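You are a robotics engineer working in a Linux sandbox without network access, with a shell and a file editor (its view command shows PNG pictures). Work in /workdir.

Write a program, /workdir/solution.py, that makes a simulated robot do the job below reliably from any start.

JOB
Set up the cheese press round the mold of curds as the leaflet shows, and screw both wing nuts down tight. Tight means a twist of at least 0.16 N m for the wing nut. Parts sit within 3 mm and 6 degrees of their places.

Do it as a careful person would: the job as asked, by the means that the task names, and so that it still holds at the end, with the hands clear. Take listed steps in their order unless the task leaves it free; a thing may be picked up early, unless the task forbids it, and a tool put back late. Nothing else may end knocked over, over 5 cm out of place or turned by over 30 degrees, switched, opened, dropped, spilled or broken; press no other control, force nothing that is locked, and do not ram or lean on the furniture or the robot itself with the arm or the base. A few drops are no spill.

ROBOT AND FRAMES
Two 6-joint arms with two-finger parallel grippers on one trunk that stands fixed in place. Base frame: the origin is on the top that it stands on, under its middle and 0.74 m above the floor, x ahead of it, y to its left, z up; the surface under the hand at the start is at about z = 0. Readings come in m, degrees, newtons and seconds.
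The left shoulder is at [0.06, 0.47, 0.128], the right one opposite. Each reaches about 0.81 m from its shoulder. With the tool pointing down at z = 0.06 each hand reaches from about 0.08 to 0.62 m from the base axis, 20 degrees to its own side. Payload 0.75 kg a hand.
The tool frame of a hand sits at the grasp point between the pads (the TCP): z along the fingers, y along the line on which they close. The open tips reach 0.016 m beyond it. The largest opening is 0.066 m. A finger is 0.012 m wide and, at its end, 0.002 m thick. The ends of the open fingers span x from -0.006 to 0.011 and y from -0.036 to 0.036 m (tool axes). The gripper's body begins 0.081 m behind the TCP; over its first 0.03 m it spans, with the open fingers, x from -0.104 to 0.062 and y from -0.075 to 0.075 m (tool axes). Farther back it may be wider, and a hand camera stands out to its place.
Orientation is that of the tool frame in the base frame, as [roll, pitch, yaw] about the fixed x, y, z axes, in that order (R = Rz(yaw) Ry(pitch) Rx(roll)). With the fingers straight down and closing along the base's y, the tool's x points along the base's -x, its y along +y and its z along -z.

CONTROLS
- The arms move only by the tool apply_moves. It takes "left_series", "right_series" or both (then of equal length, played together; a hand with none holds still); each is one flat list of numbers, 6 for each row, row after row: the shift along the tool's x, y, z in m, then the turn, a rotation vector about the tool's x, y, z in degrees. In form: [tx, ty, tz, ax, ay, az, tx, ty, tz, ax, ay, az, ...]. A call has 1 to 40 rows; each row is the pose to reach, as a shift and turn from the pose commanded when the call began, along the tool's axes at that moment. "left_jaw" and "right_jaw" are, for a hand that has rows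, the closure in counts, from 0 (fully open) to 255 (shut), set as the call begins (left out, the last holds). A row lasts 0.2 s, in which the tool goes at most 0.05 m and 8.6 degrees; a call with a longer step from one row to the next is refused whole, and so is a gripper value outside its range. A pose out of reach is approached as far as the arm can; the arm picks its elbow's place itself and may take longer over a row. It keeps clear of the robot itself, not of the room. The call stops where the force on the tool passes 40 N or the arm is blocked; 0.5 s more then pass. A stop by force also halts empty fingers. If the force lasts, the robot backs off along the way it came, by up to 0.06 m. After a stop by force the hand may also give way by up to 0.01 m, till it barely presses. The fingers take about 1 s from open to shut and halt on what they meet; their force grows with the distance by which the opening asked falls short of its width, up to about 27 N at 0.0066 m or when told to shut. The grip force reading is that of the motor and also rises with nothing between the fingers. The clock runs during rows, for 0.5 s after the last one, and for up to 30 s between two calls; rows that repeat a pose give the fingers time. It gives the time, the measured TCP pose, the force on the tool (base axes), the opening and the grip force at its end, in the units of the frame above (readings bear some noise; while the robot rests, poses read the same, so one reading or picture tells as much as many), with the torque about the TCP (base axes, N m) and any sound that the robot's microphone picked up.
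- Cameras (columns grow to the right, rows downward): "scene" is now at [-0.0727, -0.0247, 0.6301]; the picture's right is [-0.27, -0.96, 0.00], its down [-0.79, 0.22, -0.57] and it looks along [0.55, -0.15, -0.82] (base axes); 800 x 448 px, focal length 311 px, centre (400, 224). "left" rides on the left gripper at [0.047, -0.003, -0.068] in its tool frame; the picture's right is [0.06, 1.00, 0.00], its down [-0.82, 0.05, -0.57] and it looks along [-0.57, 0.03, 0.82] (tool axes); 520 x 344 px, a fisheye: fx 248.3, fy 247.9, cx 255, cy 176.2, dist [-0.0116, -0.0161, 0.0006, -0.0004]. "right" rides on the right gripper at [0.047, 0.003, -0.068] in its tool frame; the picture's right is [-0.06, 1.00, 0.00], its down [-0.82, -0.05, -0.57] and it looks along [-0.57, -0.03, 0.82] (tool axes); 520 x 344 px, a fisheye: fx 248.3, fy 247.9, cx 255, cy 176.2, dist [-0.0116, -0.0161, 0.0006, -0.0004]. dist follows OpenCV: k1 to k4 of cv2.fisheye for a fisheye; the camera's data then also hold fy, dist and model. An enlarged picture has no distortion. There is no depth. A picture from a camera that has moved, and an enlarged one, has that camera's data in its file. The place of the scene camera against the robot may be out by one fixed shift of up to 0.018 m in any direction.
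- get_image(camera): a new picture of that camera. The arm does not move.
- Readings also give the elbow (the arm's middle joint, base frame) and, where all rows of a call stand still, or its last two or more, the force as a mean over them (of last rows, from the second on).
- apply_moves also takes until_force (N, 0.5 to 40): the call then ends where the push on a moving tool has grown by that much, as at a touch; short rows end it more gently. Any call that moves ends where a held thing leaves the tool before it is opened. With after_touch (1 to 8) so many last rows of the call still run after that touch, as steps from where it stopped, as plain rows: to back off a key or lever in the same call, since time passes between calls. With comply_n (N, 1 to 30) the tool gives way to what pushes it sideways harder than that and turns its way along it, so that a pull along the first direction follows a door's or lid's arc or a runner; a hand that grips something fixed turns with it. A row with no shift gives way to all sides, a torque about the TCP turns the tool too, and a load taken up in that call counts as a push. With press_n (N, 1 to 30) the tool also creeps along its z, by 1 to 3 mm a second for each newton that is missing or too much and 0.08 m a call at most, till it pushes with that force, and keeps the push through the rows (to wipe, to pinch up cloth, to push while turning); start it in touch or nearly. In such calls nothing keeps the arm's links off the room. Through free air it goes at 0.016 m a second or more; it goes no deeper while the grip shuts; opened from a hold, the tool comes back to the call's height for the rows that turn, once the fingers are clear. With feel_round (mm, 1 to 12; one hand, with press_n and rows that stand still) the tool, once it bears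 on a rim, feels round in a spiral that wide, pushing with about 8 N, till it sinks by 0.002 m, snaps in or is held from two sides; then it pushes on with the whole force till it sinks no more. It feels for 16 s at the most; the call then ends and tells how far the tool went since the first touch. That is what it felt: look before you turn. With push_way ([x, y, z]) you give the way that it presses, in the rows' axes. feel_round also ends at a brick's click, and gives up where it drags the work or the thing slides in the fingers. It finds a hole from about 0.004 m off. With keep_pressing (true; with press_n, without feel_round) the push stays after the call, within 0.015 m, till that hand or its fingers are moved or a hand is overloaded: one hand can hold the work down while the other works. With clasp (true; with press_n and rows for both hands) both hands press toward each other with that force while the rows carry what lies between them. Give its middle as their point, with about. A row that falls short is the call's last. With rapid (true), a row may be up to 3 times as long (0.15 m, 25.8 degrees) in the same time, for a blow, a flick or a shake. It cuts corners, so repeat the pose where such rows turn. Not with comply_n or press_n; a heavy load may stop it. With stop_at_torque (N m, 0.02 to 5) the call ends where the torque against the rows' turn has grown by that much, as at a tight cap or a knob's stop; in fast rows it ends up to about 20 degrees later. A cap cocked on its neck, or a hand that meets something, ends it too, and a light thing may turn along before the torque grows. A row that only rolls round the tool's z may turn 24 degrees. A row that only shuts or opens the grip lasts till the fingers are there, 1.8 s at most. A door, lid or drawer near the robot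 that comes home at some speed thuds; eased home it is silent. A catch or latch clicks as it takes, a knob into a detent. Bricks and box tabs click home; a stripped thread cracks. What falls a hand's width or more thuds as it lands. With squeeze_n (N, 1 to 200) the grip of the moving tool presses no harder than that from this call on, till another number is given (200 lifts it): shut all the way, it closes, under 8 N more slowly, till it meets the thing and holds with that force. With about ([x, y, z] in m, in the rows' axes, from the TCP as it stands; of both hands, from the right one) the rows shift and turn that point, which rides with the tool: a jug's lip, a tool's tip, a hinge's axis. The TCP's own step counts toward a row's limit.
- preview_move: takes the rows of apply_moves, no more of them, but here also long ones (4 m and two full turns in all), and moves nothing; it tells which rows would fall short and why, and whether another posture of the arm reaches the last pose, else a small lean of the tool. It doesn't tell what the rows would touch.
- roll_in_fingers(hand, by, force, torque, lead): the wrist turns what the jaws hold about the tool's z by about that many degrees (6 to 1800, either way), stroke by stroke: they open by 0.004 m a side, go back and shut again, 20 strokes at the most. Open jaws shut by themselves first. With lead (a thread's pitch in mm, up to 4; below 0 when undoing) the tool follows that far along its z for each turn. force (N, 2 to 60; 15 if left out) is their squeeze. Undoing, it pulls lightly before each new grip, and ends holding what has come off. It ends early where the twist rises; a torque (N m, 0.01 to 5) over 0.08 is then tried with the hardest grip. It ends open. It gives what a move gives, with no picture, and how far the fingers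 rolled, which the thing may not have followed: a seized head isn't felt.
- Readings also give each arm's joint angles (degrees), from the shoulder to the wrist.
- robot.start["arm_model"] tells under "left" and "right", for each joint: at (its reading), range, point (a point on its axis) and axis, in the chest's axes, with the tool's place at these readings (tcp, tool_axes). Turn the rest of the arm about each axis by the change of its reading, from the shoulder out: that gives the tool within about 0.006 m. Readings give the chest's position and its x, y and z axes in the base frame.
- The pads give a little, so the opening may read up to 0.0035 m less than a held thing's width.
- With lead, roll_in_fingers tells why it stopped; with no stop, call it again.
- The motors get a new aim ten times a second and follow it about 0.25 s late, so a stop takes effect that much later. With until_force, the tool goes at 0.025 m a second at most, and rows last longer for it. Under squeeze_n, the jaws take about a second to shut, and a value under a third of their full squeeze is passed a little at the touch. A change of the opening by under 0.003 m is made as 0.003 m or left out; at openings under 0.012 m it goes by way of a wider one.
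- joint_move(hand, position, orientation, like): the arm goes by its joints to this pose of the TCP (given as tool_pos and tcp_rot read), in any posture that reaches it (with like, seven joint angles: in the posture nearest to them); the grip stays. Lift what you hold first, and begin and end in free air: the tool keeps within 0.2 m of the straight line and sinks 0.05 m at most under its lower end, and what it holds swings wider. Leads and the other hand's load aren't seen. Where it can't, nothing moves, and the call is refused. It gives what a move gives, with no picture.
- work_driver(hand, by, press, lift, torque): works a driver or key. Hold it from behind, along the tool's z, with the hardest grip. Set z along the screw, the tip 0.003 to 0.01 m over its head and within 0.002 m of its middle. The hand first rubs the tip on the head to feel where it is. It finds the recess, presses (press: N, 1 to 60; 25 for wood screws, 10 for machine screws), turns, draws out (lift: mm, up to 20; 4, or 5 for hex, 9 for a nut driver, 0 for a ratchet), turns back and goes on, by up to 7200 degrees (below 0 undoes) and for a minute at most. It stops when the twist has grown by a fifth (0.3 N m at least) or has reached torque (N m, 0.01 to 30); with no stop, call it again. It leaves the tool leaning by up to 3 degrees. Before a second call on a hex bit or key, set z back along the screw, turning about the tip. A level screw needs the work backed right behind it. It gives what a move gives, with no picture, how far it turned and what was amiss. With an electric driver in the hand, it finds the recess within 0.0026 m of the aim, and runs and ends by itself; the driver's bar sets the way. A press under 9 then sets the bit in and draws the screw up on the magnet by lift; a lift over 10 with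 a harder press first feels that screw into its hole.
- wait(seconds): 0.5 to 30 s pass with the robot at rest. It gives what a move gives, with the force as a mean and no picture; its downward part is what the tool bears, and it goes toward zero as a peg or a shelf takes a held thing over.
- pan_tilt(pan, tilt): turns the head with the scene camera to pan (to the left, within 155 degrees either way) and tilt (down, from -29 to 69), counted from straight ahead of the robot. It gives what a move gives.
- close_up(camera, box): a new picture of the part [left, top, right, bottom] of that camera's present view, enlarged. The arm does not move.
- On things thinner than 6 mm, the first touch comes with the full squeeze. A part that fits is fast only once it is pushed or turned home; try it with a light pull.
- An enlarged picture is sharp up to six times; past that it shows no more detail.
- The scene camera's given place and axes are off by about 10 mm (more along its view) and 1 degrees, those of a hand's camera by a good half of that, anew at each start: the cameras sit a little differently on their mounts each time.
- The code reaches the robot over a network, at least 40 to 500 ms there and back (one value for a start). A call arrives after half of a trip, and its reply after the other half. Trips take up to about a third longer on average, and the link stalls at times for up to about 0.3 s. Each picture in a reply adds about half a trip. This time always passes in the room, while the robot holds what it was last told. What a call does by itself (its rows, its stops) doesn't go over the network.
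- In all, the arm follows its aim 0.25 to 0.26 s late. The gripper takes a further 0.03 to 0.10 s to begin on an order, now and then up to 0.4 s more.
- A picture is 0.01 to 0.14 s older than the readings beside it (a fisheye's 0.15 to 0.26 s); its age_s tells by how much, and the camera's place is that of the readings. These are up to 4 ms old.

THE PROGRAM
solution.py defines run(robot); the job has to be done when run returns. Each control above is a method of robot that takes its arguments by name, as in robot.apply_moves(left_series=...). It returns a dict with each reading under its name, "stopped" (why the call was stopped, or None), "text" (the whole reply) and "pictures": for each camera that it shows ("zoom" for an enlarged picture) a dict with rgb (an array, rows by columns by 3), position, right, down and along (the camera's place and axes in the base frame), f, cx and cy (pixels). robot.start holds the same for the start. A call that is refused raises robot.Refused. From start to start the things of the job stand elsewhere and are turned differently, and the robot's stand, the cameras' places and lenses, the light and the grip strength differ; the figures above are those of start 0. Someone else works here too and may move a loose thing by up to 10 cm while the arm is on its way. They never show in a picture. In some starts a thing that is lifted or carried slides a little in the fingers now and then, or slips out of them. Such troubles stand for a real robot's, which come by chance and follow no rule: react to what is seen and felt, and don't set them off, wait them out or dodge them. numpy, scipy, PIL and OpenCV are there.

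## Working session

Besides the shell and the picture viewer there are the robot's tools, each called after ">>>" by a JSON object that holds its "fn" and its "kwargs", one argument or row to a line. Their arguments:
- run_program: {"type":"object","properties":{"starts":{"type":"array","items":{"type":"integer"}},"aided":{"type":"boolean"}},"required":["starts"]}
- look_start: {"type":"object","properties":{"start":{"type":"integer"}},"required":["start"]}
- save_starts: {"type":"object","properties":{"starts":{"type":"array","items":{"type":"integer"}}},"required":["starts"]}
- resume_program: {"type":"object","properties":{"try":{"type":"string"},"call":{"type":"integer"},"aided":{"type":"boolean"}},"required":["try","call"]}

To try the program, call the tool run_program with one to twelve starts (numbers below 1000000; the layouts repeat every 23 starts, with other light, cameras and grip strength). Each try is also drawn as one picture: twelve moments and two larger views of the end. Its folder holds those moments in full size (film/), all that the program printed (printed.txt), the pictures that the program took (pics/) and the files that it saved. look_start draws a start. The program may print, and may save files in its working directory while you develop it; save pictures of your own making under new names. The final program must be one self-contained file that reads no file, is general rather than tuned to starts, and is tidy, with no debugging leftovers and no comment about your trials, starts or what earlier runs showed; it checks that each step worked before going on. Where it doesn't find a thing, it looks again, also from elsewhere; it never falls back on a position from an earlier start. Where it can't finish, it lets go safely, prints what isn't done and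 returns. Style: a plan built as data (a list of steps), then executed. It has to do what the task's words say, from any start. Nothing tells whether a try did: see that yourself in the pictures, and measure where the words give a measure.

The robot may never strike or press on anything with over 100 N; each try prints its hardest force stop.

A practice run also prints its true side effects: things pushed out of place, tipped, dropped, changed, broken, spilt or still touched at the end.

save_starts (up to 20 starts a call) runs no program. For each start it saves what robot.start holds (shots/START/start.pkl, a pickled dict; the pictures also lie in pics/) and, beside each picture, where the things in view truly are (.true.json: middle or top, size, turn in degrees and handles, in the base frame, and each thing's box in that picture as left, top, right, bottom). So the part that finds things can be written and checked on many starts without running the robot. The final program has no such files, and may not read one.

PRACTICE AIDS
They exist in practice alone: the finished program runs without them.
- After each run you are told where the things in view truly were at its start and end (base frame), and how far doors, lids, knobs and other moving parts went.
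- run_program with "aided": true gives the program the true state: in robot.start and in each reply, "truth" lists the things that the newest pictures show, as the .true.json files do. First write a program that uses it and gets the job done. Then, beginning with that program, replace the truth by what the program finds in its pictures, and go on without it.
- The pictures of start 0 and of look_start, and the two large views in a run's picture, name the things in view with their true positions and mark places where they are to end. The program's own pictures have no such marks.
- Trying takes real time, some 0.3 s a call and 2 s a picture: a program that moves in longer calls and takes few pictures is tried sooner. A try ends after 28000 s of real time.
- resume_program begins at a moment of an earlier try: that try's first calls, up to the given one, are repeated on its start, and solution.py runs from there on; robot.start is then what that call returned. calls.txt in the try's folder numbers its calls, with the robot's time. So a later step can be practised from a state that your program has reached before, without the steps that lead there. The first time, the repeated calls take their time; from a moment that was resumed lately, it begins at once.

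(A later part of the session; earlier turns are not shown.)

```bash
cd /workdir; cat src/f_fit.py src/f_search.py src/g_calibrate.py
```

```text
# ---------------------------------------------------------------- fitting shapes to pictures

def settle(T, spread, gather, reaches):
    """Moves a pose till its points lie on what is seen of them; returns it with its information matrix.

    The pose is known beforehand to within spread, along and about its own axes. gather(T, reach)
    lists what is seen within reach as (view, points, pixels, normals, weights).
    """
    basis = np.kron(np.eye(2), T[:3, :3])
    origin, prior = T, basis @ np.diag(1 / np.square(spread)) @ basis.T
    for reach in reaches:
        sightings = [(view, carry(inverse(T), points), *rest) for view, points, *rest in gather(T, reach)]
        for softness in (0.8, 0.5, 0.3, 0.3):
            information, pull = prior.copy(), prior @ difference(T, origin)
            for view, points, pixels, normals, weights in sightings:
                points = carry(T, points)
                seen = view.project(points)
                misses = ((seen - pixels) * normals).sum(-1)
                slopes = np.stack([((view.project(points + 1e-5 * way) - seen) * normals).sum(-1) / 1e-5
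                                   for way in np.eye(3)], -1)
                slopes = np.concatenate([slopes, np.cross(points - T[:3, 3], slopes)], -1)
                scale = view.scale(T[:3, 3])
                weights = weights / (1 + (misses / max(softness * reach * scale, 0.8)) ** 2) ** 2
                weights = weights / (1 + (scale * max(0.3 * MM, 0.3 * reach)) ** 2)
                information += slopes.T @ (slopes * weights[:, None])
                pull += slopes.T @ (misses * weights)
            T = nudged(T, -np.linalg.solve(information, pull))
    return T, information


def edge_sightings(body, view, reach, others=()):
    """The edges that a picture shows within reach of a body's outline."""
    scale = view.scale(body.centre)
    others = [other for other in (*others, *view.screens) if other.solids is not body.solids]
    points, tangents = body.outline(view.eye, max(4 / scale, np.linalg.norm(body.half) / 25), others)
    shown = view.shows(points, 4)
    if not shown.any():
        return []
    pixels, normals, contrast = view.edges(points[shown], tangents[shown], max(reach * scale, 1.5))
    return [(view, points[shown], pixels, normals, np.clip(contrast / 0.06 - 0.2, 0, 1))]


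def fitted(body, views, spread, reaches, others=(), pivot=None):
    """The body, moved till its outline lies on the edges in the pictures.

    The spread (mm and degrees) holds for the pivot, a pose that moves with the body. Reaches are in mm.
    """
    pivot = shift(*body.centre) if pivot is None else pivot
    fixed = inverse(pivot) @ body.T

    def gather(T, reach):
        return [sighting for view in views for sighting in edge_sightings(body.at(T @ fixed), view, reach, others)]
    return body.at(settle(pivot, spread * UNITS, gather, millimetres(*reaches))[0] @ fixed)


def edge_support(body, views, others=()):
    """The share of a body's outline that some pictures bear out."""
    total = 0.0
    for view in views:
        for _, points, pixels, _, weights in edge_sightings(body, view, 1.2 * MM, others):
            misses = np.linalg.norm(view.project(points) - pixels, axis=1)
            borne = weights * np.exp(-(misses / (1 + 0.5 * MM * view.scale(body.centre))) ** 2)
            total += borne.sum() / max(len(borne), 25)
    return total / len(views)


def best_fit(body, views, spread, others, pivot):
    """The fit that some pictures bear out best, tried from several sides of a guess, as (support, body)."""
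    def fit(step):
        start = body.at(pivot @ nudged(np.eye(4), 1.4 * step * UNITS) @ inverse(pivot) @ body.T)
        found = fitted(start, views, spread, (3, 2, 1, 1), others, pivot)
        return edge_support(found, views, others) - 0.05 * step.any(), found

    steps = [np.zeros(6), *np.diag(spread), *-np.diag(spread)]
    return max((fit(step) for step in steps), key=lambda pair: pair[0])


# ---------------------------------------------------------------- searching pictures for shapes

def above(value, width):
    return 0.5 + 0.5 * np.tanh(value / width)


def tinted(rgb, white, tint):
    """How well each pixel has a tint, as a number from 0 to 1."""
    r, g, b = np.moveaxis(np.log((rgb + 8) / (white + 8)), -1, 0)
    red, yellow = r - g, g - b
    return {
        'blue': lambda: above(-0.1 - red, 0.04),
        'yellow': lambda: above(yellow - 0.65, 0.15),
        'brown': lambda: above(red - 0.6 * yellow - 0.13, 0.05) * above(0.8 - yellow, 0.1),
        'wood': lambda: above(yellow - 1.25 * red - 0.1, 0.06) * above(0.7 - yellow, 0.1) * above(red - 0.02, 0.04),
        'black': lambda: above(-1.0 - g, 0.25) * above(0.3 - yellow, 0.1),
        'plain': lambda: above(0.13 - red, 0.04) * above(red + 0.12, 0.04),
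    }[tint]().astype(np.float32)


def edge_field(rgb):
    """Two pictures that hold the strength and twice the direction of the edges."""
    scaled = np.log(rgb + 25)
    down, right = np.gradient(blurred(scaled, 0.6), axis=(0, 1))
    field = np.stack([(down ** 2 - right ** 2).sum(-1), 2 * (down * right).sum(-1)], -1)
    return blurred(field / (np.linalg.norm(field, axis=-1, keepdims=True) + 0.06 ** 2), 0.7)


def stencil(body, view, cell, half):
    """What edge_field and a tint would show of a body on the level of its centre, half cells round it."""
    def flat(points):
        return (view.on_level(view.project(points), body.centre[2]) - body.centre)[:, :2] / cell + half

    points, tangents = body.outline(view.eye, 1.5 * cell)
    along = unit(flat(points + 0.1 * MM * tangents) - flat(points))
    edges = np.zeros((2 * half + 1, 2 * half + 1, 2))
    np.add.at(edges, tuple(np.clip(np.round(flat(points)), 0, 2 * half).astype(int).T),
              np.stack([along[:, 1] ** 2 - along[:, 0] ** 2, -2 * along[:, 0] * along[:, 1]], -1))
    inside = np.zeros(edges.shape[:2], np.uint8)
    for rim in body.rims:
        cv2.fillConvexPoly(inside, cv2.convexHull(np.round(flat(carry(body.T, rim))[:, ::-1]).astype(np.int32)), 1)
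    around = cv2.dilate(inside, np.ones((7, 7))) - inside
    return np.dstack([edges / len(points), 0.5 * (inside / inside.sum() - around / around.sum())]).astype(np.float32)


def search(shape, turns, view, middle, radius, tint=None):
    """For each turn of a shape, the two places near a point where the picture shows it best, as (merit, body)."""
    size = np.linalg.norm(shape.half)
    cell = np.clip(size / 24, 0.9 * MM, 2.6 * MM)
    half = int(1.3 * size / cell) + 4
    steps = np.arange(-2 * (half + int(radius / cell)), 2 * (half + int(radius / cell)) + 1) * cell / 2
    rgb = blurred(view.from_above(shift(*middle), steps, steps), 0.8)[::2, ::2]
    features = np.dstack([edge_field(rgb), tinted(rgb, view.white, tint) if tint else 0 * rgb[..., 0]]).astype(np.float32)
    found = []
    for T in turns:
        body = shape.at(shift(*middle) @ T @ shift(*-shape.middle))
        match = cv2.matchTemplate(features, stencil(body, view, cell, half), cv2.TM_CCORR)
        for _ in range(2):
            row, column = np.unravel_index(match.argmax(), match.shape)
            offset = (np.array([row, column]) - len(match) // 2) * cell
            found.append((match[row, column], body.at(shift(*offset) @ body.T)))
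            cv2.circle(match, (int(column), int(row)), int(size / cell), 0, -1)
    return found


def crossing(eyes, points):
    """The point that is nearest to the lines from the eyes through the points."""
    rays = unit(np.array(points) - eyes)
    aside = np.eye(3) - rays[:, :, None] * rays[:, None]
    return np.linalg.solve(aside.sum(0), np.einsum('nij,nj->i', aside, eyes))


def recognised(kind, views, guess, others):
    """The part as pictures from several sides show it near a guess, and how well they bear it out."""
    def judged(body):
        body = fitted(body, views, [4, 4, 4, 12, 12, 12], (3, 2, 1.5, 1, 1), others)
        skin = body.skin(5 * MM)
        sunk = -min(other.distance(skin).min() for other in (TABLE, *others)
                    if other.solids in (TABLE.solids, BOARD.solids, PRESS.solids))
        afloat = min(other.distance(skin).min() for other in (TABLE, *others))
        return edge_support(body, views, others) - max(sunk - 2.5 * MM, afloat - 5 * MM, 0) / 0.01, body

    radius = np.clip(0.85 * np.linalg.norm(guess.half), 0.02, 0.033)
    finds = zip(*(search(kind.shape, kind.usual + kind.odd, view, guess.centre, radius, kind.tint)[::2]
                  for view in views))
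    starts = [guess]
    for find in sorted(finds, key=lambda find: -sum(merit for merit, _ in find))[:8]:
        centres = [body.centre for _, body in find]
        body = find[0][1]
        starts.append(body.at(shift(*crossing([view.eye for view in views], centres) - body.centre) @ body.T))
    body = max(map(judged, starts), key=lambda pair: pair[0])[1]
    return judged(best_fit(body, views, np.full(6, 3.5), others, shift(*body.centre))[1])


# ---------------------------------------------------------------- calibration

GRAIN = 0.8 * MM
ARM_SPREAD = np.array([15 * MM, 15 * MM, 2 * MM, 0.25 * DEG, 0.25 * DEG, 0]
                      + [3 * DEG] * 6 + [8 * MM] * 3 + [0.7 * DEG] * 3)


def find_slab(view):
    """The pose of the press: its slab is the rectangle with less colour than the table round it."""
    xs, ys = np.arange(-0.35, 0.35, 2 * MM), np.arange(-0.45, 0.45, 2 * MM)
    best = []
    for yaw in np.arange(-30, 31, 3) * DEG:
        T = shift(0.33, 0, SLAB[2]) @ turn('z', yaw)
        rgb = view.from_above(T, xs, ys)
        pale = np.log(rgb.min(-1) + 10) - 0.7 * np.log(rgb.max(-1) + 10)
        rows, columns = np.round(SLAB[:2] / (2 * MM)).astype(int)
        inside = cv2.blur(pale, (columns, rows))
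        sides = [np.roll(cv2.blur(pale, size), way * offset, axis) for way in (-1, 1)
                 for size, offset, axis in (((columns, 8), rows // 2 + 12, 0), ((8, rows), columns // 2 + 6, 1))]
        merit = inside - 0.5 * np.max(sides, 0) - 0.5 * np.mean(sides, 0)
        merit *= (np.abs(xs[:, None]) < 0.13) & (np.abs(ys) < 0.2)
        i, j = np.unravel_index(merit.argmax(), merit.shape)
        best.append((merit[i, j], T @ shift(xs[i], ys[j], -SLAB[2])))
    return max(best, key=lambda found: found[0])[1]


def slab_top(view, press):
    """The top of the slab as a picture shows it, spread out flat."""
    xs, ys = (np.arange(-count, count + 1) * GRAIN for count in (SLAB[:2] / 2 / GRAIN).astype(int) - 4)
    return view.from_above(press @ shift(z=SLAB[2]), xs, ys)


def marble_sightings(T, marble, view, reach):
    """Where a picture shows patches of the slab's veins, which marble holds as seen from above."""
    top, border, half = T @ shift(z=SLAB[2]), int(reach / GRAIN) + 2, 18 if reach > 5 * MM else 11
    xs, ys = ((np.arange(-border, count + border) - count // 2) * GRAIN for count in marble.shape)
    seen = view.from_above(top, xs, ys).mean(-1)
    points, found = [], []
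    for i, j in itertools.product(*(np.arange(half, count - half, 20) for count in marble.shape)):
        patch = marble[i - half:i + half + 1, j - half:j + half + 1]
        window = seen[i - half:i + half + 1 + 2 * border, j - half:j + half + 1 + 2 * border]
        match = cv2.matchTemplate(window, patch, cv2.TM_CCOEFF_NORMED)
        a, b = np.unravel_index(match.argmax(), match.shape)
        if match[a, b] > 0.7 and 0 < min(a, b) and max(a, b) < 2 * border:
            points.append([xs[i + border], ys[j + border], 0])
            found.append([xs[i + a] + GRAIN * peak(*match[a - 1:a + 2, b]),
                          ys[j + b] + GRAIN * peak(*match[a, b - 1:b + 2]), 0])
    if len(points) < 6:
        raise Setback('the hand camera does not see the slab')
    points, pixels = carry(top, points), view.project(carry(top, found))
    return [(view, points, pixels, np.tile(normal, (len(points), 1)), np.full(len(points), 4.0))
            for normal in np.eye(2)]


def camera_by_press(view, press, marble):
    """The true pose of a hand's camera, and the matrix that weighs the press's misplacement as seen by it."""
    def gather(T, reach):
        edges = edge_sightings(PRESS.at(T), view, reach) if reach < 2 * MM else []
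        return marble_sightings(T, marble, view, max(reach, 2 * MM)) + edges
    T, information = settle(press, [0.03] * 3 + [0.1] * 3, gather, np.array([45, 15, 4, 2, 1, 1]) * MM)
    spread = inverse(information) + np.diag([0.2 * MM] * 3 + [0.05 * DEG] * 3) ** 2
    return press @ inverse(T) @ view.T, np.linalg.cholesky(inverse(spread)).T


def with_errors(arm, errors):
    """An arm's linkage and its camera's mount, given the errors of its shoulder, joints and mount."""
    linkage = Linkage(nudged(arm.given.shoulder, errors[:6]), arm.links, errors[6:12])
    return linkage, arm.given_mount @ nudged(np.eye(4), errors[12:])


def camera_model(arm, q, errors):
    linkage, mount = with_errors(arm, errors)
    return linkage.forward(q) @ mount


def telling_poses(arm, press, obstacles, count):
    """Joint angles from which the hand's camera sees the slab, chosen to tell the arm's errors apart."""
    q = viewpoints(arm, carry(press, SLAB[2] * UP), 0.25, obstacles, 0.05, np.random.default_rng(0))
    plain = inverse(camera_model(arm, q, 0 * ARM_SPREAD))
    slopes = np.stack([difference(inverse(press) @ camera_model(arm, q, errors) @ plain @ press, np.eye(4))
                       for errors in np.diag(ARM_SPREAD / 100)], -1) * 100
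    slopes = slopes / np.array([0.3 * MM] * 3 + [0.1 * DEG] * 3)[:, None]
    gains, information, chosen = np.swapaxes(slopes, 1, 2) @ slopes, np.eye(len(ARM_SPREAD)), []
    for _ in range(count):
        chosen.append(np.linalg.slogdet(information + gains)[1].argmax())
        information = information + gains[chosen[-1]]
        gains[chosen[-1]] = 0
    return sorted(q[chosen], key=lambda angles: angles[5] * arm.outward)


def adjust_arm(arm, press, sights):
    """Sets an arm's errors so as to explain its sights of the press. Returns what is left unexplained."""
    q, cameras, weights = (np.array(column) for column in zip(*sights))

    def misses(scaled):
        misplaced = difference(camera_model(arm, q, scaled * ARM_SPREAD) @ inverse(cameras) @ press, press)
        return np.concatenate([scaled, np.einsum('nij,nj->ni', weights, misplaced).ravel()])

    result = least_squares(misses, least_squares(misses, 0 * ARM_SPREAD).x, loss='soft_l1', f_scale=2)
    linkage, arm.mount = with_errors(arm, result.x * ARM_SPREAD)
    arm.shoulder, arm.offsets = linkage.shoulder, linkage.offsets
    return np.median(np.abs(result.fun))
```

```bash
cd /workdir; cat src/h_bench.py
```

```text
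# ---------------------------------------------------------------- the bench

class Bench:
    """The robot and what it knows of the table."""

    def __init__(self, robot):
        self.robot = robot
        self.arms = [Arm(robot, 'left'), Arm(robot, 'right')]
        self.chance = np.random.default_rng(0)
        self.overview = self.press = None
        self.boards, self.mounted = [], {}
        self.loose = {name: [] for name in KINDS}
        self.mistaken, self.failed_grips = [], []

    def things(self, *ignored):
        """The press, the boards and the parts."""
        bodies = [PRESS.at(self.press), *self.boards, *self.mounted.values(), *sum(self.loose.values(), [])]
        return [body for body in bodies if body not in ignored]

    def obstacles(self, *ignored):
        room = [TABLE if self.boards else TABLE.at(shift(z=0.08)), STAND]
        return room if self.press is None else room + [LEAFLET.at(self.press), *self.things(*ignored)]

    def forget(self, body):
        self.loose = {name: [other for other in bodies if other is not body] for name, bodies in self.loose.items()}

    def level(self, point):
        """The height of the table, a board or the slab under a point."""
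        probe = np.array([[*point[:2], BOARD_TOP / 2]])
        if PRESS.at(self.press).distance(probe)[0] < 0:
            return SLAB[2]
        return BOARD_TOP * any(board.distance(probe)[0] < 0 for board in self.boards)

    def travel(self, arm, goal, margin=0.015, allowed=None):
        balls = hand_balls(arm.gap, arm.load)
        for corner in route(arm, goal, balls, self.obstacles(), margin, allowed):
            stopped = follow(arm, corner)
            if stopped:
                raise Setback(f'the {arm.side} arm was stopped: {stopped}')

    def park(self, but=None):
        """Takes the arms out of the way."""
        for arm in self.arms:
            home = shift(0.27, 0.56 * arm.outward, 0.3) @ turn('y', np.pi)
            if arm is not but and np.linalg.norm(arm.T[:3, 3] - home[:3, 3]) > 0.03:
                self.travel(arm, arm.solve(home), 0.025)

    def look(self, points, screens=()):
        """An enlarged picture from the scene camera of the part of its view that holds the points."""
        whole = self.overview
        box = framed(whole.project(points).reshape(-1, 2), np.zeros(2), whole.size, [130, 73])
        return View(self.robot.close_up(camera='scene', box=box)['pictures']['zoom'], whole.T, whole.white, screens)

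    # ------------------------------------------------------------ the press

    def find_press(self):
        """Finds the press, sets the scene camera right by it and returns the pattern of its slab."""
        self.robot.pan_tilt(pan=0, tilt=55)
        picture = self.robot.get_image(camera='scene')['pictures']['scene']
        self.overview = View(picture, camera_pose(picture))
        press = PRESS.at(find_slab(self.overview))
        view = self.look(surroundings(press, 0.02))
        press = fitted(press, [view], [30, 30, 15, 1.5, 1.5, 5], (12, 8, 5, 3, 2, 1, 1), pivot=press.T)
        if edge_support(press, [view]) < 0.25:
            raise Setback('the press is not seen')
        self.press = shift(*press.T[:2, 3]) @ turn('z', heading(press.T))
        view.T = self.overview.T = self.press @ inverse(press.T) @ view.T
        top = slab_top(view, self.press)
        self.overview.white = np.median(top, (0, 1))
        return top.mean(-1)

    def calibrate(self):
        """Finds the errors of both arms and their cameras from pictures of the press."""
        for arm in self.arms:
            rise_by(arm, 0.28 - arm.T[2, 3], 20 * MM)
        self.park()
        marble = self.find_press()
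        for arm in self.arms:
            sights, whites = [], []
            for q in telling_poses(arm, self.press, self.obstacles(), 10):
                self.travel(arm, q, 0.03)
                view = arm.look(carry(self.press, corners((-0.1, 0.1), (-0.14, 0.14), [SLAB[2]])))
                try:
                    view.T, weights = camera_by_press(view, self.press, marble)
                except Setback:
                    continue
                sights.append((arm.q, view.T, weights))
                whites.append(np.median(slab_top(view, self.press), (0, 1)))
                unexplained = adjust_arm(arm, self.press, sights)
            self.park()
            if len(sights) < 6 or unexplained > 3:
                raise Setback(f'the {arm.side} arm could not be calibrated')
            arm.white = np.median(whites, 0)

    def follow_press(self):
        """Finds the press anew and, if it has been shifted, takes along what is mounted on it."""
        view = self.look(surroundings(PRESS.at(self.press), 0.1))

        def refitted(T):
            moved = [body.at(T @ inverse(self.press) @ body.T) for body in self.mounted.values()]
            press = fitted(PRESS.at(T), [view], [8, 8, 0.01, 0.01, 0.01, 3], (6, 4, 2, 1, 1), moved, T)
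            return edge_support(press, [view], moved), press.T

        T = max(map(refitted, (self.press, find_slab(view))), key=lambda pair: pair[0])[1]
        if np.abs(carry(T, np.diag(SLAB / 2)) - carry(self.press, np.diag(SLAB / 2))).max() > 1.5 * MM:
            self.mounted = {name: body.at(T @ inverse(self.press) @ body.T) for name, body in self.mounted.items()}
            self.press = T

    # ------------------------------------------------------------ the loose parts

    def find_boards(self, views):
        boards, yaws = [], list(turn('z', np.arange(-44, 45, 2) * DEG))
        for side, view in zip((1, -1), views):
            found = search(BOARD, yaws, view, np.array([0.34, 0.3 * side, BOARD_TOP / 2]), 0.15, 'blue')
            board = fitted(max(found, key=lambda pair: pair[0])[1], [view], [5, 5, 0.01, 0.01, 0.01, 2], (5, 3, 2, 1))
            boards += [board] + [PEGS.at(board.T)] * (side < 0)
        self.boards = boards

    def doubt(self, body):
        """How much less likely a find is because a closer look has already failed there."""
        return 0.2 * sum(other.solids is body.solids and np.linalg.norm(other.centre - body.centre) < 0.02
                         for other in self.mistaken)

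    def dropped(self, body, view):
        """A body slid along its line of sight till it rests on what is under it."""
        height = body.centre[2] - body.skin(0.01)[:, 2].min()
        for level in (SLAB[2], BOARD_TOP, 0.0):
            centre = view.on_level(view.project(body.centre), level + height)
            if self.level(centre) == level:
                break
        return body.at(shift(*centre - body.centre) @ body.T)

    def scan(self, kind, views):
        """The places where pictures may be showing a kind of part, likeliest first."""
        taken = [STAND, LEAFLET.at(self.press), *self.things(*self.boards)]
        found, steps = [], np.arange(-0.056, 0.057, 4 * MM)
        for view, x, y in itertools.product(views, np.arange(0.11, 0.6, 0.11), np.arange(-0.605, 0.61, 0.11)):
            middle = np.array([x, y, BOARD_TOP / 2 + kind.shape.middle[2]])
            places = middle + np.array(corners(steps, steps, [0]))
            tint = tinted(view.from_above(shift(*middle), steps, steps), view.white, kind.tint)
            places = places[(blurred(tint, 1).ravel() > 0.45) & view.shows(places, 10) & view.shows(middle)]
            if len(places) and not hidden(places, view.eye, [*taken[3:], *view.screens], 2 * MM).all():
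                found += [(merit, self.dropped(body, view), view)
                          for merit, body in search(kind.shape, kind.usual, view, middle, 0.06, kind.tint) if merit > 0.35]
        for merit, body, view in sorted(found, key=lambda find: self.doubt(find[1]) - find[0]):
            if (min(other.distance(body.centre[None])[0] for other in taken) > 0.9 * body.half.min()
                    and not hidden(body.centre[None], view.eye, view.screens, 2 * MM)[0]):
                taken.append(fitted(body, [view], [3, 3, 0.5, 3, 3, 5], (3, 2, 1)))
                yield taken[-1]

    def find_loose(self, names, views):
        """Finds the parts of some kinds that are not mounted, but for those that were left on top of the press."""
        for name in names:
            self.loose[name] = [body for body in self.loose[name] if body.T[2, 3] > SLAB[2] + 0.02]
        for name in names:
            kind = KINDS[name]
            missing = kind.count - sum(body.solids is kind.shape.solids for body in self.things())
            self.loose[name] += itertools.islice(self.scan(kind, views), max(missing, 0))

    def survey(self):
        """Finds the press, the boards and the loose parts with the scene camera."""
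        self.park()
        self.follow_press()
        views = [self.look(np.array(corners((0.05, 0.62), (0, 0.65 * side), (0, 0.05)))) for side in (1, -1)]
        self.find_boards(views)
        self.find_loose(KINDS, views)

    def sweep(self, name):
        """Looks for a kind of part with the hands' cameras."""
        views = []
        for arm in self.arms:
            self.park(but=arm)
            for x, y in ((0.23, 0.3), (0.45, 0.42), (0.43, 0.13), (0.2, 0.07)):
                aim = np.array([x, y * arm.outward, BOARD_TOP])
                q = viewpoints(arm, aim, 0.3, self.obstacles(), 0.04, self.chance)
                if len(q):
                    self.travel(arm, q[unit((arm.forward(q) @ arm.mount)[:, :3, 3] - aim)[:, 2].argmax()], 0.03)
                    views.append(arm.look(aim + corners((-0.17, 0.17), (-0.17, 0.17), [0])))
        self.find_loose([name], views)

    def views_of(self, arm, body):
        """Two pictures of a body from the hand's camera, taken from different sides."""
        size, others = np.linalg.norm(body.half), self.things(body)
        q = viewpoints(arm, body.centre, 0.15 + size, self.obstacles(), 0.025, self.chance)[:150]
        if len(q) < 5:
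            return []
        eyes = (arm.forward(q) @ arm.mount)[:, :3, 3]
        points = body.skin(size / 2)
        points = points[np.linspace(0, len(points) - 1, 16).astype(int)]
        screened = hidden(np.tile(points, (len(q), 1)), np.repeat(eyes, len(points), 0), others, -MM)
        rays = unit(eyes - body.centre)
        merit = rays[:, 2] - 2 * screened.reshape(len(q), -1).mean(1)
        views = []
        for _ in range(2):
            best = (merit - 0.15 * np.linalg.norm((q - arm.q) * JOINT_COST, axis=1)).argmax()
            self.travel(arm, q[best], 0.02)
            views.append(arm.look(surroundings(body, 0.02)))
            merit += 2 * np.minimum(np.linalg.norm(rays - rays[best], axis=1), 0.75)
        return views

    def inspect(self, guess):
        """A part as measured with the camera of the nearer hand, or None if it is not there."""
        arm = min(self.arms, key=lambda arm: np.linalg.norm((arm.shoulder[:3, 3] + arm.T[:3, 3] / 4
                                                             - 1.25 * guess.centre)[:2]))
        self.park(but=arm)
        views = self.views_of(arm, guess)
        support, body = recognised(kind_of(guess), views, guess, self.things(guess)) if views else (0, None)
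        return upright(body) if support > 0.55 else None

    def locate(self, name, goal):
        """Measures the first loose part of a kind. If it is not there, looks again, from elsewhere and at its goal."""
        def sweep():
            self.sweep(name)

        def at_goal():
            self.loose[name].insert(0, KINDS[name].shape.at(goal))

        for look_again in (self.survey, at_goal, sweep, self.survey, sweep, None):
            if self.loose[name]:
                guess = self.loose[name][0]
                body = self.inspect(guess)
                if body:
                    self.loose[name][0] = body
                    return body
                self.forget(guess)
                self.mistaken.append(guess)
            if look_again:
                look_again()
        raise Setback(f'the {name} is not found')
```

```bash
cd /workdir; cat src/i_handle.py
```

```text
# ---------------------------------------------------------------- choosing grips

STEEPEST = 65 * DEG
FINGER_TIPS = np.array([[0, 0, TIP]])

# A place has: the poses in which a part may rest there, the rise above them from which it comes down, the
# height of the mouth of its guide, how much higher or lower it may come to rest, and whether it screws on.
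Place = collections.namedtuple('Place', 'poses rise mouth give threaded', defaults=(0.025, 0.0, 0.0, False))
Move = collections.namedtuple('Move', 'cost arm grip body goal place')


def approaches(tools, rise, shares):
    """Tool poses on the two ways to some: along the fingers when the hand is empty, from a rise above when it is not."""
    shares = np.array(shares)
    return np.concatenate([tools[None], tools @ shift(z=-shares * STANDOFF)[:, None], shift(z=shares * rise)[:, None] @ tools])


def strain(arm, tools, rise):
    """The cost of tool poses: it grows with the lean and near the arm's limits. An empty hand keeps some to spare."""
    spare = 0.0 if arm.load else 5 * DEG
    leeway = arm.leeway(arm.solve(approaches(tools, rise, [1]))).min(0)
    lean = np.arccos(np.clip(-tools[..., 2, 2], -1, 1))
    cost = (lean / (40 * DEG)) ** 2 + np.maximum(1 - leeway / (20 * DEG), 0) ** 2
    return np.where((leeway > 1.5 * DEG + spare) & (lean < STEEPEST - spare), cost, np.inf)


def toppling(poses):
    """The cost of letting a part go while it is tilted."""
    return 4 * poses[:, 2, 2] ** 2 * (1 - poses[:, 2, 2] ** 2)


def alike(tools, other, angle=10 * DEG):
    """Which tool poses come to the same place from nearly the same side as another."""
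    return ((np.linalg.norm(tools[:, :3, 3] - other[:3, 3], axis=1) < 0.012)
            & ((tools[:, :3, :3] * other[:3, :3]).sum((1, 2)) > 1 + 2 * np.cos(angle)))


def crowding(bench, arm, grip, body, tools, rise):
    """The cost of having the open hand near other things than a body, at tool poses and on the ways to them."""
    under = floors(bench.boards)
    obstacles = [thing for thing in bench.obstacles(body) if thing not in under]
    balls = hand_balls(grip.opening)
    balls[:, 3] += 7 * MM * (balls[:, 3] > 0) - 2 * MM * bool(arm.load)
    q = arm.solve(approaches(tools, rise, [0.15, 0.45, 1]))
    below, beside = clearance(arm, q[0], balls, under) + grip.sink, clearance(arm, q, balls, obstacles).min(0)
    foot = foot_room(arm, q[0], balls)
    cost = np.exp(-below / (1.5 * MM)) + 4 * np.exp(-beside / (4 * MM)) + 0.5 * np.exp(-foot / (10 * MM))
    return np.where((below > 0.8 * MM) & (beside > 1.5 * MM) & (foot > -20 * MM), cost, np.inf)


def add_crowding(bench, arm, grip, body, poses, rise, strains):
    """The whole cost of a grip on a part in those of some poses that may be the best; the others cost endlessly much."""
    costs, order = np.full(len(poses), np.inf), np.argsort(strains)[:np.isfinite(strains).sum()]
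    for batch in (order[first:first + 30] for first in range(0, len(order), 30)):
        if strains[batch[0]] + 0.2 > costs.min():
            break
        costs[batch] = strains[batch] + crowding(bench, arm, grip, body, poses[batch] @ grip.T, rise)
    return costs


def best_move(bench, grips, body, place):
    """The arm and the grip that best take a part to one of the poses of a place, or None."""
    if not len(place.poses):
        return None
    ends = [(body.T @ np.array(kind_of(body).symmetries), STANDOFF), (np.array(place.poses), place.rise)]
    options, best = [], Move(np.inf, *[None] * 5)
    for grip, arm in itertools.product(grips, bench.arms):
        if all((poses[:, 2] @ grip.T[:, 2]).min() < -np.cos(STEEPEST) for poses, _ in ends):
            a, b = (strain(arm, poses @ grip.T, rise) for poses, rise in ends)
            a = a + 1.5 * sum(alike(ends[0][0] @ grip.T, failed) for failed in bench.failed_grips)
            b = b + toppling(ends[1][0])
            options.append((grip.cost + a.min() + b.min(), arm, grip, a, b))
    for least, arm, grip, a, b in sorted(options, key=lambda option: option[0]):
        if least + 0.4 >= best.cost:
            break
        a = add_crowding(bench, arm, grip, body, *ends[0], a)
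        if grip.cost + a.min() + b.min() + 0.2 >= best.cost:
            continue
        b = add_crowding(bench, arm, grip, body, shift(z=grip.hover) @ ends[1][0], place.rise, b)
        starts, stops = (np.nan_to_num(arm.solve(poses @ grip.T)) for poses, _ in ends)
        total = (grip.cost + a[:, None] + b + 0.1 * np.linalg.norm(starts[:, None] - stops, axis=-1)
                 + 0.03 * np.linalg.norm(starts - arm.q, axis=-1)[:, None])
        i, j = np.unravel_index(total.argmin(), total.shape)
        if total[i, j] < best.cost and admitted(arm, ends[0][0][i] @ grip.T, grip.opening):
            best = Move(total[i, j], arm, grip, body.at(ends[0][0][i]), ends[1][0][j], place)
    return best if best.arm else None


# ---------------------------------------------------------------- taking and putting

def holds(arm, grip):
    """Whether the shut fingers stand as far apart as a grip has them; their pads give a little."""
    return abs(arm.gap - grip.width + 1.5 * MM) < 4.5 * MM


def check_load(bench, arm):
    """Measures how the load sits in the fingers, where it may have slid down."""
    if not holds(arm, arm.move.grip):
        raise Setback('the part has slipped')
    tool, others, body = arm.T, bench.things(), arm.carried()[0]
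    views = [arm.look(surroundings(body, 0.015))]
    if body.half.max() > 0.1:
        views.append(bench.look(surroundings(body, 0.015), [fingers(arm.gap).at(tool), HAND.at(tool)]))
    support, seen = 0.35, None
    for slid in shift(z=-millimetres(0, 7, 14, 21, 28)):
        merit, found = best_fit(body.at(slid @ body.T), views, np.array(kind_of(body).play), others, slid @ tool)
        if merit > support:
            support, seen = merit + 0.04, found
        if support > 0.72:
            break
    if not seen:
        raise Setback('the part is not seen in the fingers')
    arm.load = seen.at(inverse(tool) @ seen.T)


def check_unmoved(bench, arm, body, guess):
    """Makes sure that a part still lies where it was measured."""
    view, others = arm.look(surroundings(body, 0.01)), bench.things(guess)
    seen = fitted(body, [view], [2, 2, 1, 3, 3, 3], (3, 2, 1), others)
    if edge_support(seen, [view], others) < 0.35 or np.linalg.norm(seen.centre - body.centre) > 3 * MM:
        raise Setback('the part has been moved')


def steady(arm):
    """A test that tool poses keep the mold, if that is the load, within a small tilt of how it is now."""
    up = arm.T[2, :3]
    return (lambda tools: tools[..., 2, :3] @ up > np.cos(14 * DEG)) if arm.load.solids is MOLD.solids else None


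def lift(bench, arm):
    """Raises the load till it is free of whatever guides it."""
    load, around = arm.carried()[0], np.concatenate([thing.skin(0.01) for thing in bench.things()])
    free = (rise for rise in np.arange(STANDOFF, 0.16, 0.01) if load.distance(around - rise * UP).min() > 7 * MM)
    rise_by(arm, next(free, STANDOFF), 6 * MM)


def take(bench, move, guess):
    """Grips a part that has been measured and lifts it."""
    arm, grip, body = move.arm, move.grip, move.body
    tool = body.T @ grip.T
    bench.park(but=arm)
    bench.failed_grips.append(tool)
    arm.set_gap(grip.opening)
    bench.travel(arm, arm.solve(tool @ shift(z=-STANDOFF)))
    for back, tolerance in ((STANDOFF, 2 * MM), (0, 1.2 * MM)):
        align(arm, tool @ shift(z=-back), FINGER_TIPS, tolerance)
        check_unmoved(bench, arm, body, guess)
    if grip.sink:
        slide(arm, shift(z=-grip.sink / 2) @ tool, free=False)
    arm.set_gap(0)
    if not holds(arm, grip):
        slide(arm, shift(z=2 * MM) @ arm.T, free=False)
        arm.set_gap(grip.opening)
        slide(arm, arm.T @ shift(z=-STANDOFF))
        raise Setback('the fingers missed the part')
    bench.forget(guess)
    arm.load, arm.move = body.at(inverse(arm.T) @ body.T), move
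    lift(bench, arm)
    check_load(bench, arm)
    if np.linalg.norm(arm.load.centre - carry(inverse(grip.T), body.middle)) > 9 * MM:
        raise Setback('the part has slid in the fingers')
    bench.failed_grips.pop()


def press_on(arm, start, way, goal):
    """Moves up or down (way is 1 or -1) over a tool pose till the tool is at the height goal or is held back."""
    target = shift(z=arm.T[2, 3] - start[2, 3]) @ start
    while way * (goal - arm.T[2, 3]) > 0.5 * MM:
        lag, push = way * (target[2, 3] - arm.T[2, 3]), -way * arm.force[2]
        if lag > 9 * MM or (lag > 4 * MM and push > 8) or (lag > 1.5 * MM and push > 17):
            return False
        target = shift(z=way * np.clip(way * (goal - arm.T[2, 3]), 1.5 * MM, (2 if push > 8 else 3) * MM)) @ target
        stopped = arm.send(arm.solve(np.array([target] * 2)), free=False)
        if stopped:
            raise Setback(f'the {arm.side} arm was stopped: {stopped}')
    return True


def lower(arm, start, level):
    """Lowers the load till it rests on something or is at a level. Returns how far above that it is."""
    press_on(arm, start, -1, arm.T[2, 3] - arm.carried()[0].T[2, 3] + level)
    return arm.carried()[0].T[2, 3] - level


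def held_fast(arm):
    """Tries the load with a light pull."""
    return not press_on(arm, arm.T, 1, arm.T[2, 3] + 7 * MM) or arm.force[2] < -14


def start_thread(arm):
    """Turns the nut in the fingers onto its rod. Returns whether the thread has taken it."""
    before = arm.q
    arm.roll(np.pi, 12 * DEG, stop_at_torque=0.15)
    if held_fast(arm):
        return True
    rise_by(arm, 7 * MM)
    arm.roll(before[5] - arm.q[5])
    return False


def let_go(bench, arm):
    """Opens the fingers, notes where the part was left and draws the hand back."""
    arm.send(arm.q[None], free=False)
    bench.loose[name_of(arm.load)].insert(0, arm.carried()[0])
    arm.set_gap(arm.gap + arm.move.grip.opening - arm.move.grip.width + 1.5 * MM)
    arm.load = None
    slide(arm, arm.T @ shift(z=-STANDOFF))


def goal_for(bench, arm):
    """The pose of its place that suits the load best as it now sits in the fingers; a change costs extra."""
    move, poses = arm.move, np.array(arm.move.place.poses)
    grip = move.grip._replace(T=inverse(arm.load.T))
    costs = strain(arm, poses @ grip.T, move.place.rise) + toppling(poses)
    costs += np.minimum(5 * np.abs(poses - move.goal).max((1, 2)), 1)
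    costs = add_crowding(bench, arm, grip, None, shift(z=grip.hover) @ poses, move.place.rise, costs)
    if not np.isfinite(costs.min()):
        raise Setback('the part sits too crookedly in the fingers')
    return poses[costs.argmin()]


def insert(bench, arm):
    """Carries the load over its goal and lowers it there."""
    place, hover, goal = arm.move.place, arm.move.grip.hover, None

    def tool(height):
        return shift(z=height) @ goal @ inverse(arm.load.T)

    for attempt in range(7):
        if goal is None:
            goal = goal_for(bench, arm)
            arm.move = arm.move._replace(goal=goal)
            bench.travel(arm, arm.solve(tool(place.rise)), 0.012, steady(arm))
        align(arm, tool(place.rise), arm.load.leads, 2.5 * MM)
        check_load(bench, arm)
        if not np.allclose(goal_for(bench, arm), goal):
            goal = None
            continue
        start = shift(*bench.chance.normal(0, 0.25 * MM * attempt, 2)) @ tool(place.mouth + hover + 4 * MM)
        align(arm, start, arm.load.leads, 0.8 * MM)
        left = lower(arm, start, goal[2, 3] + hover - place.give) - 2 * place.give
        if left < max(place.mouth / 2, 4 * MM) and (not place.threaded or start_thread(arm)):
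            return
    raise Setback('the part does not go into its place')


def put_back(bench, arm):
    """Sets the load down where it was taken from, unless it has fallen or a thread holds it."""
    move, body = arm.move, arm.carried()[0]
    origin = move.body.T @ move.grip.T
    arm.set_gap(0)
    if not arm.grips:
        bench.loose[name_of(body)].insert(0, body.at(move.goal))
        arm.load = None
        return
    if not (move.place.threaded and np.linalg.norm((body.T - move.goal)[:3, 3]) < 0.01 and held_fast(arm)):
        if not alike(shift(z=origin[2, 3] - arm.T[2, 3])[None] @ arm.T, origin, 3 * DEG)[0]:
            lift(bench, arm)
            above = arm.solve(np.array([raised(arm, origin, share * STANDOFF) for share in (1.75, 1)]))
            bench.travel(arm, above[int(arm.leeway(above[0]) < 3 * DEG)], 0.012, steady(arm))
        press_on(arm, arm.T, -1, origin[2, 3] - MM)
    let_go(bench, arm)
```

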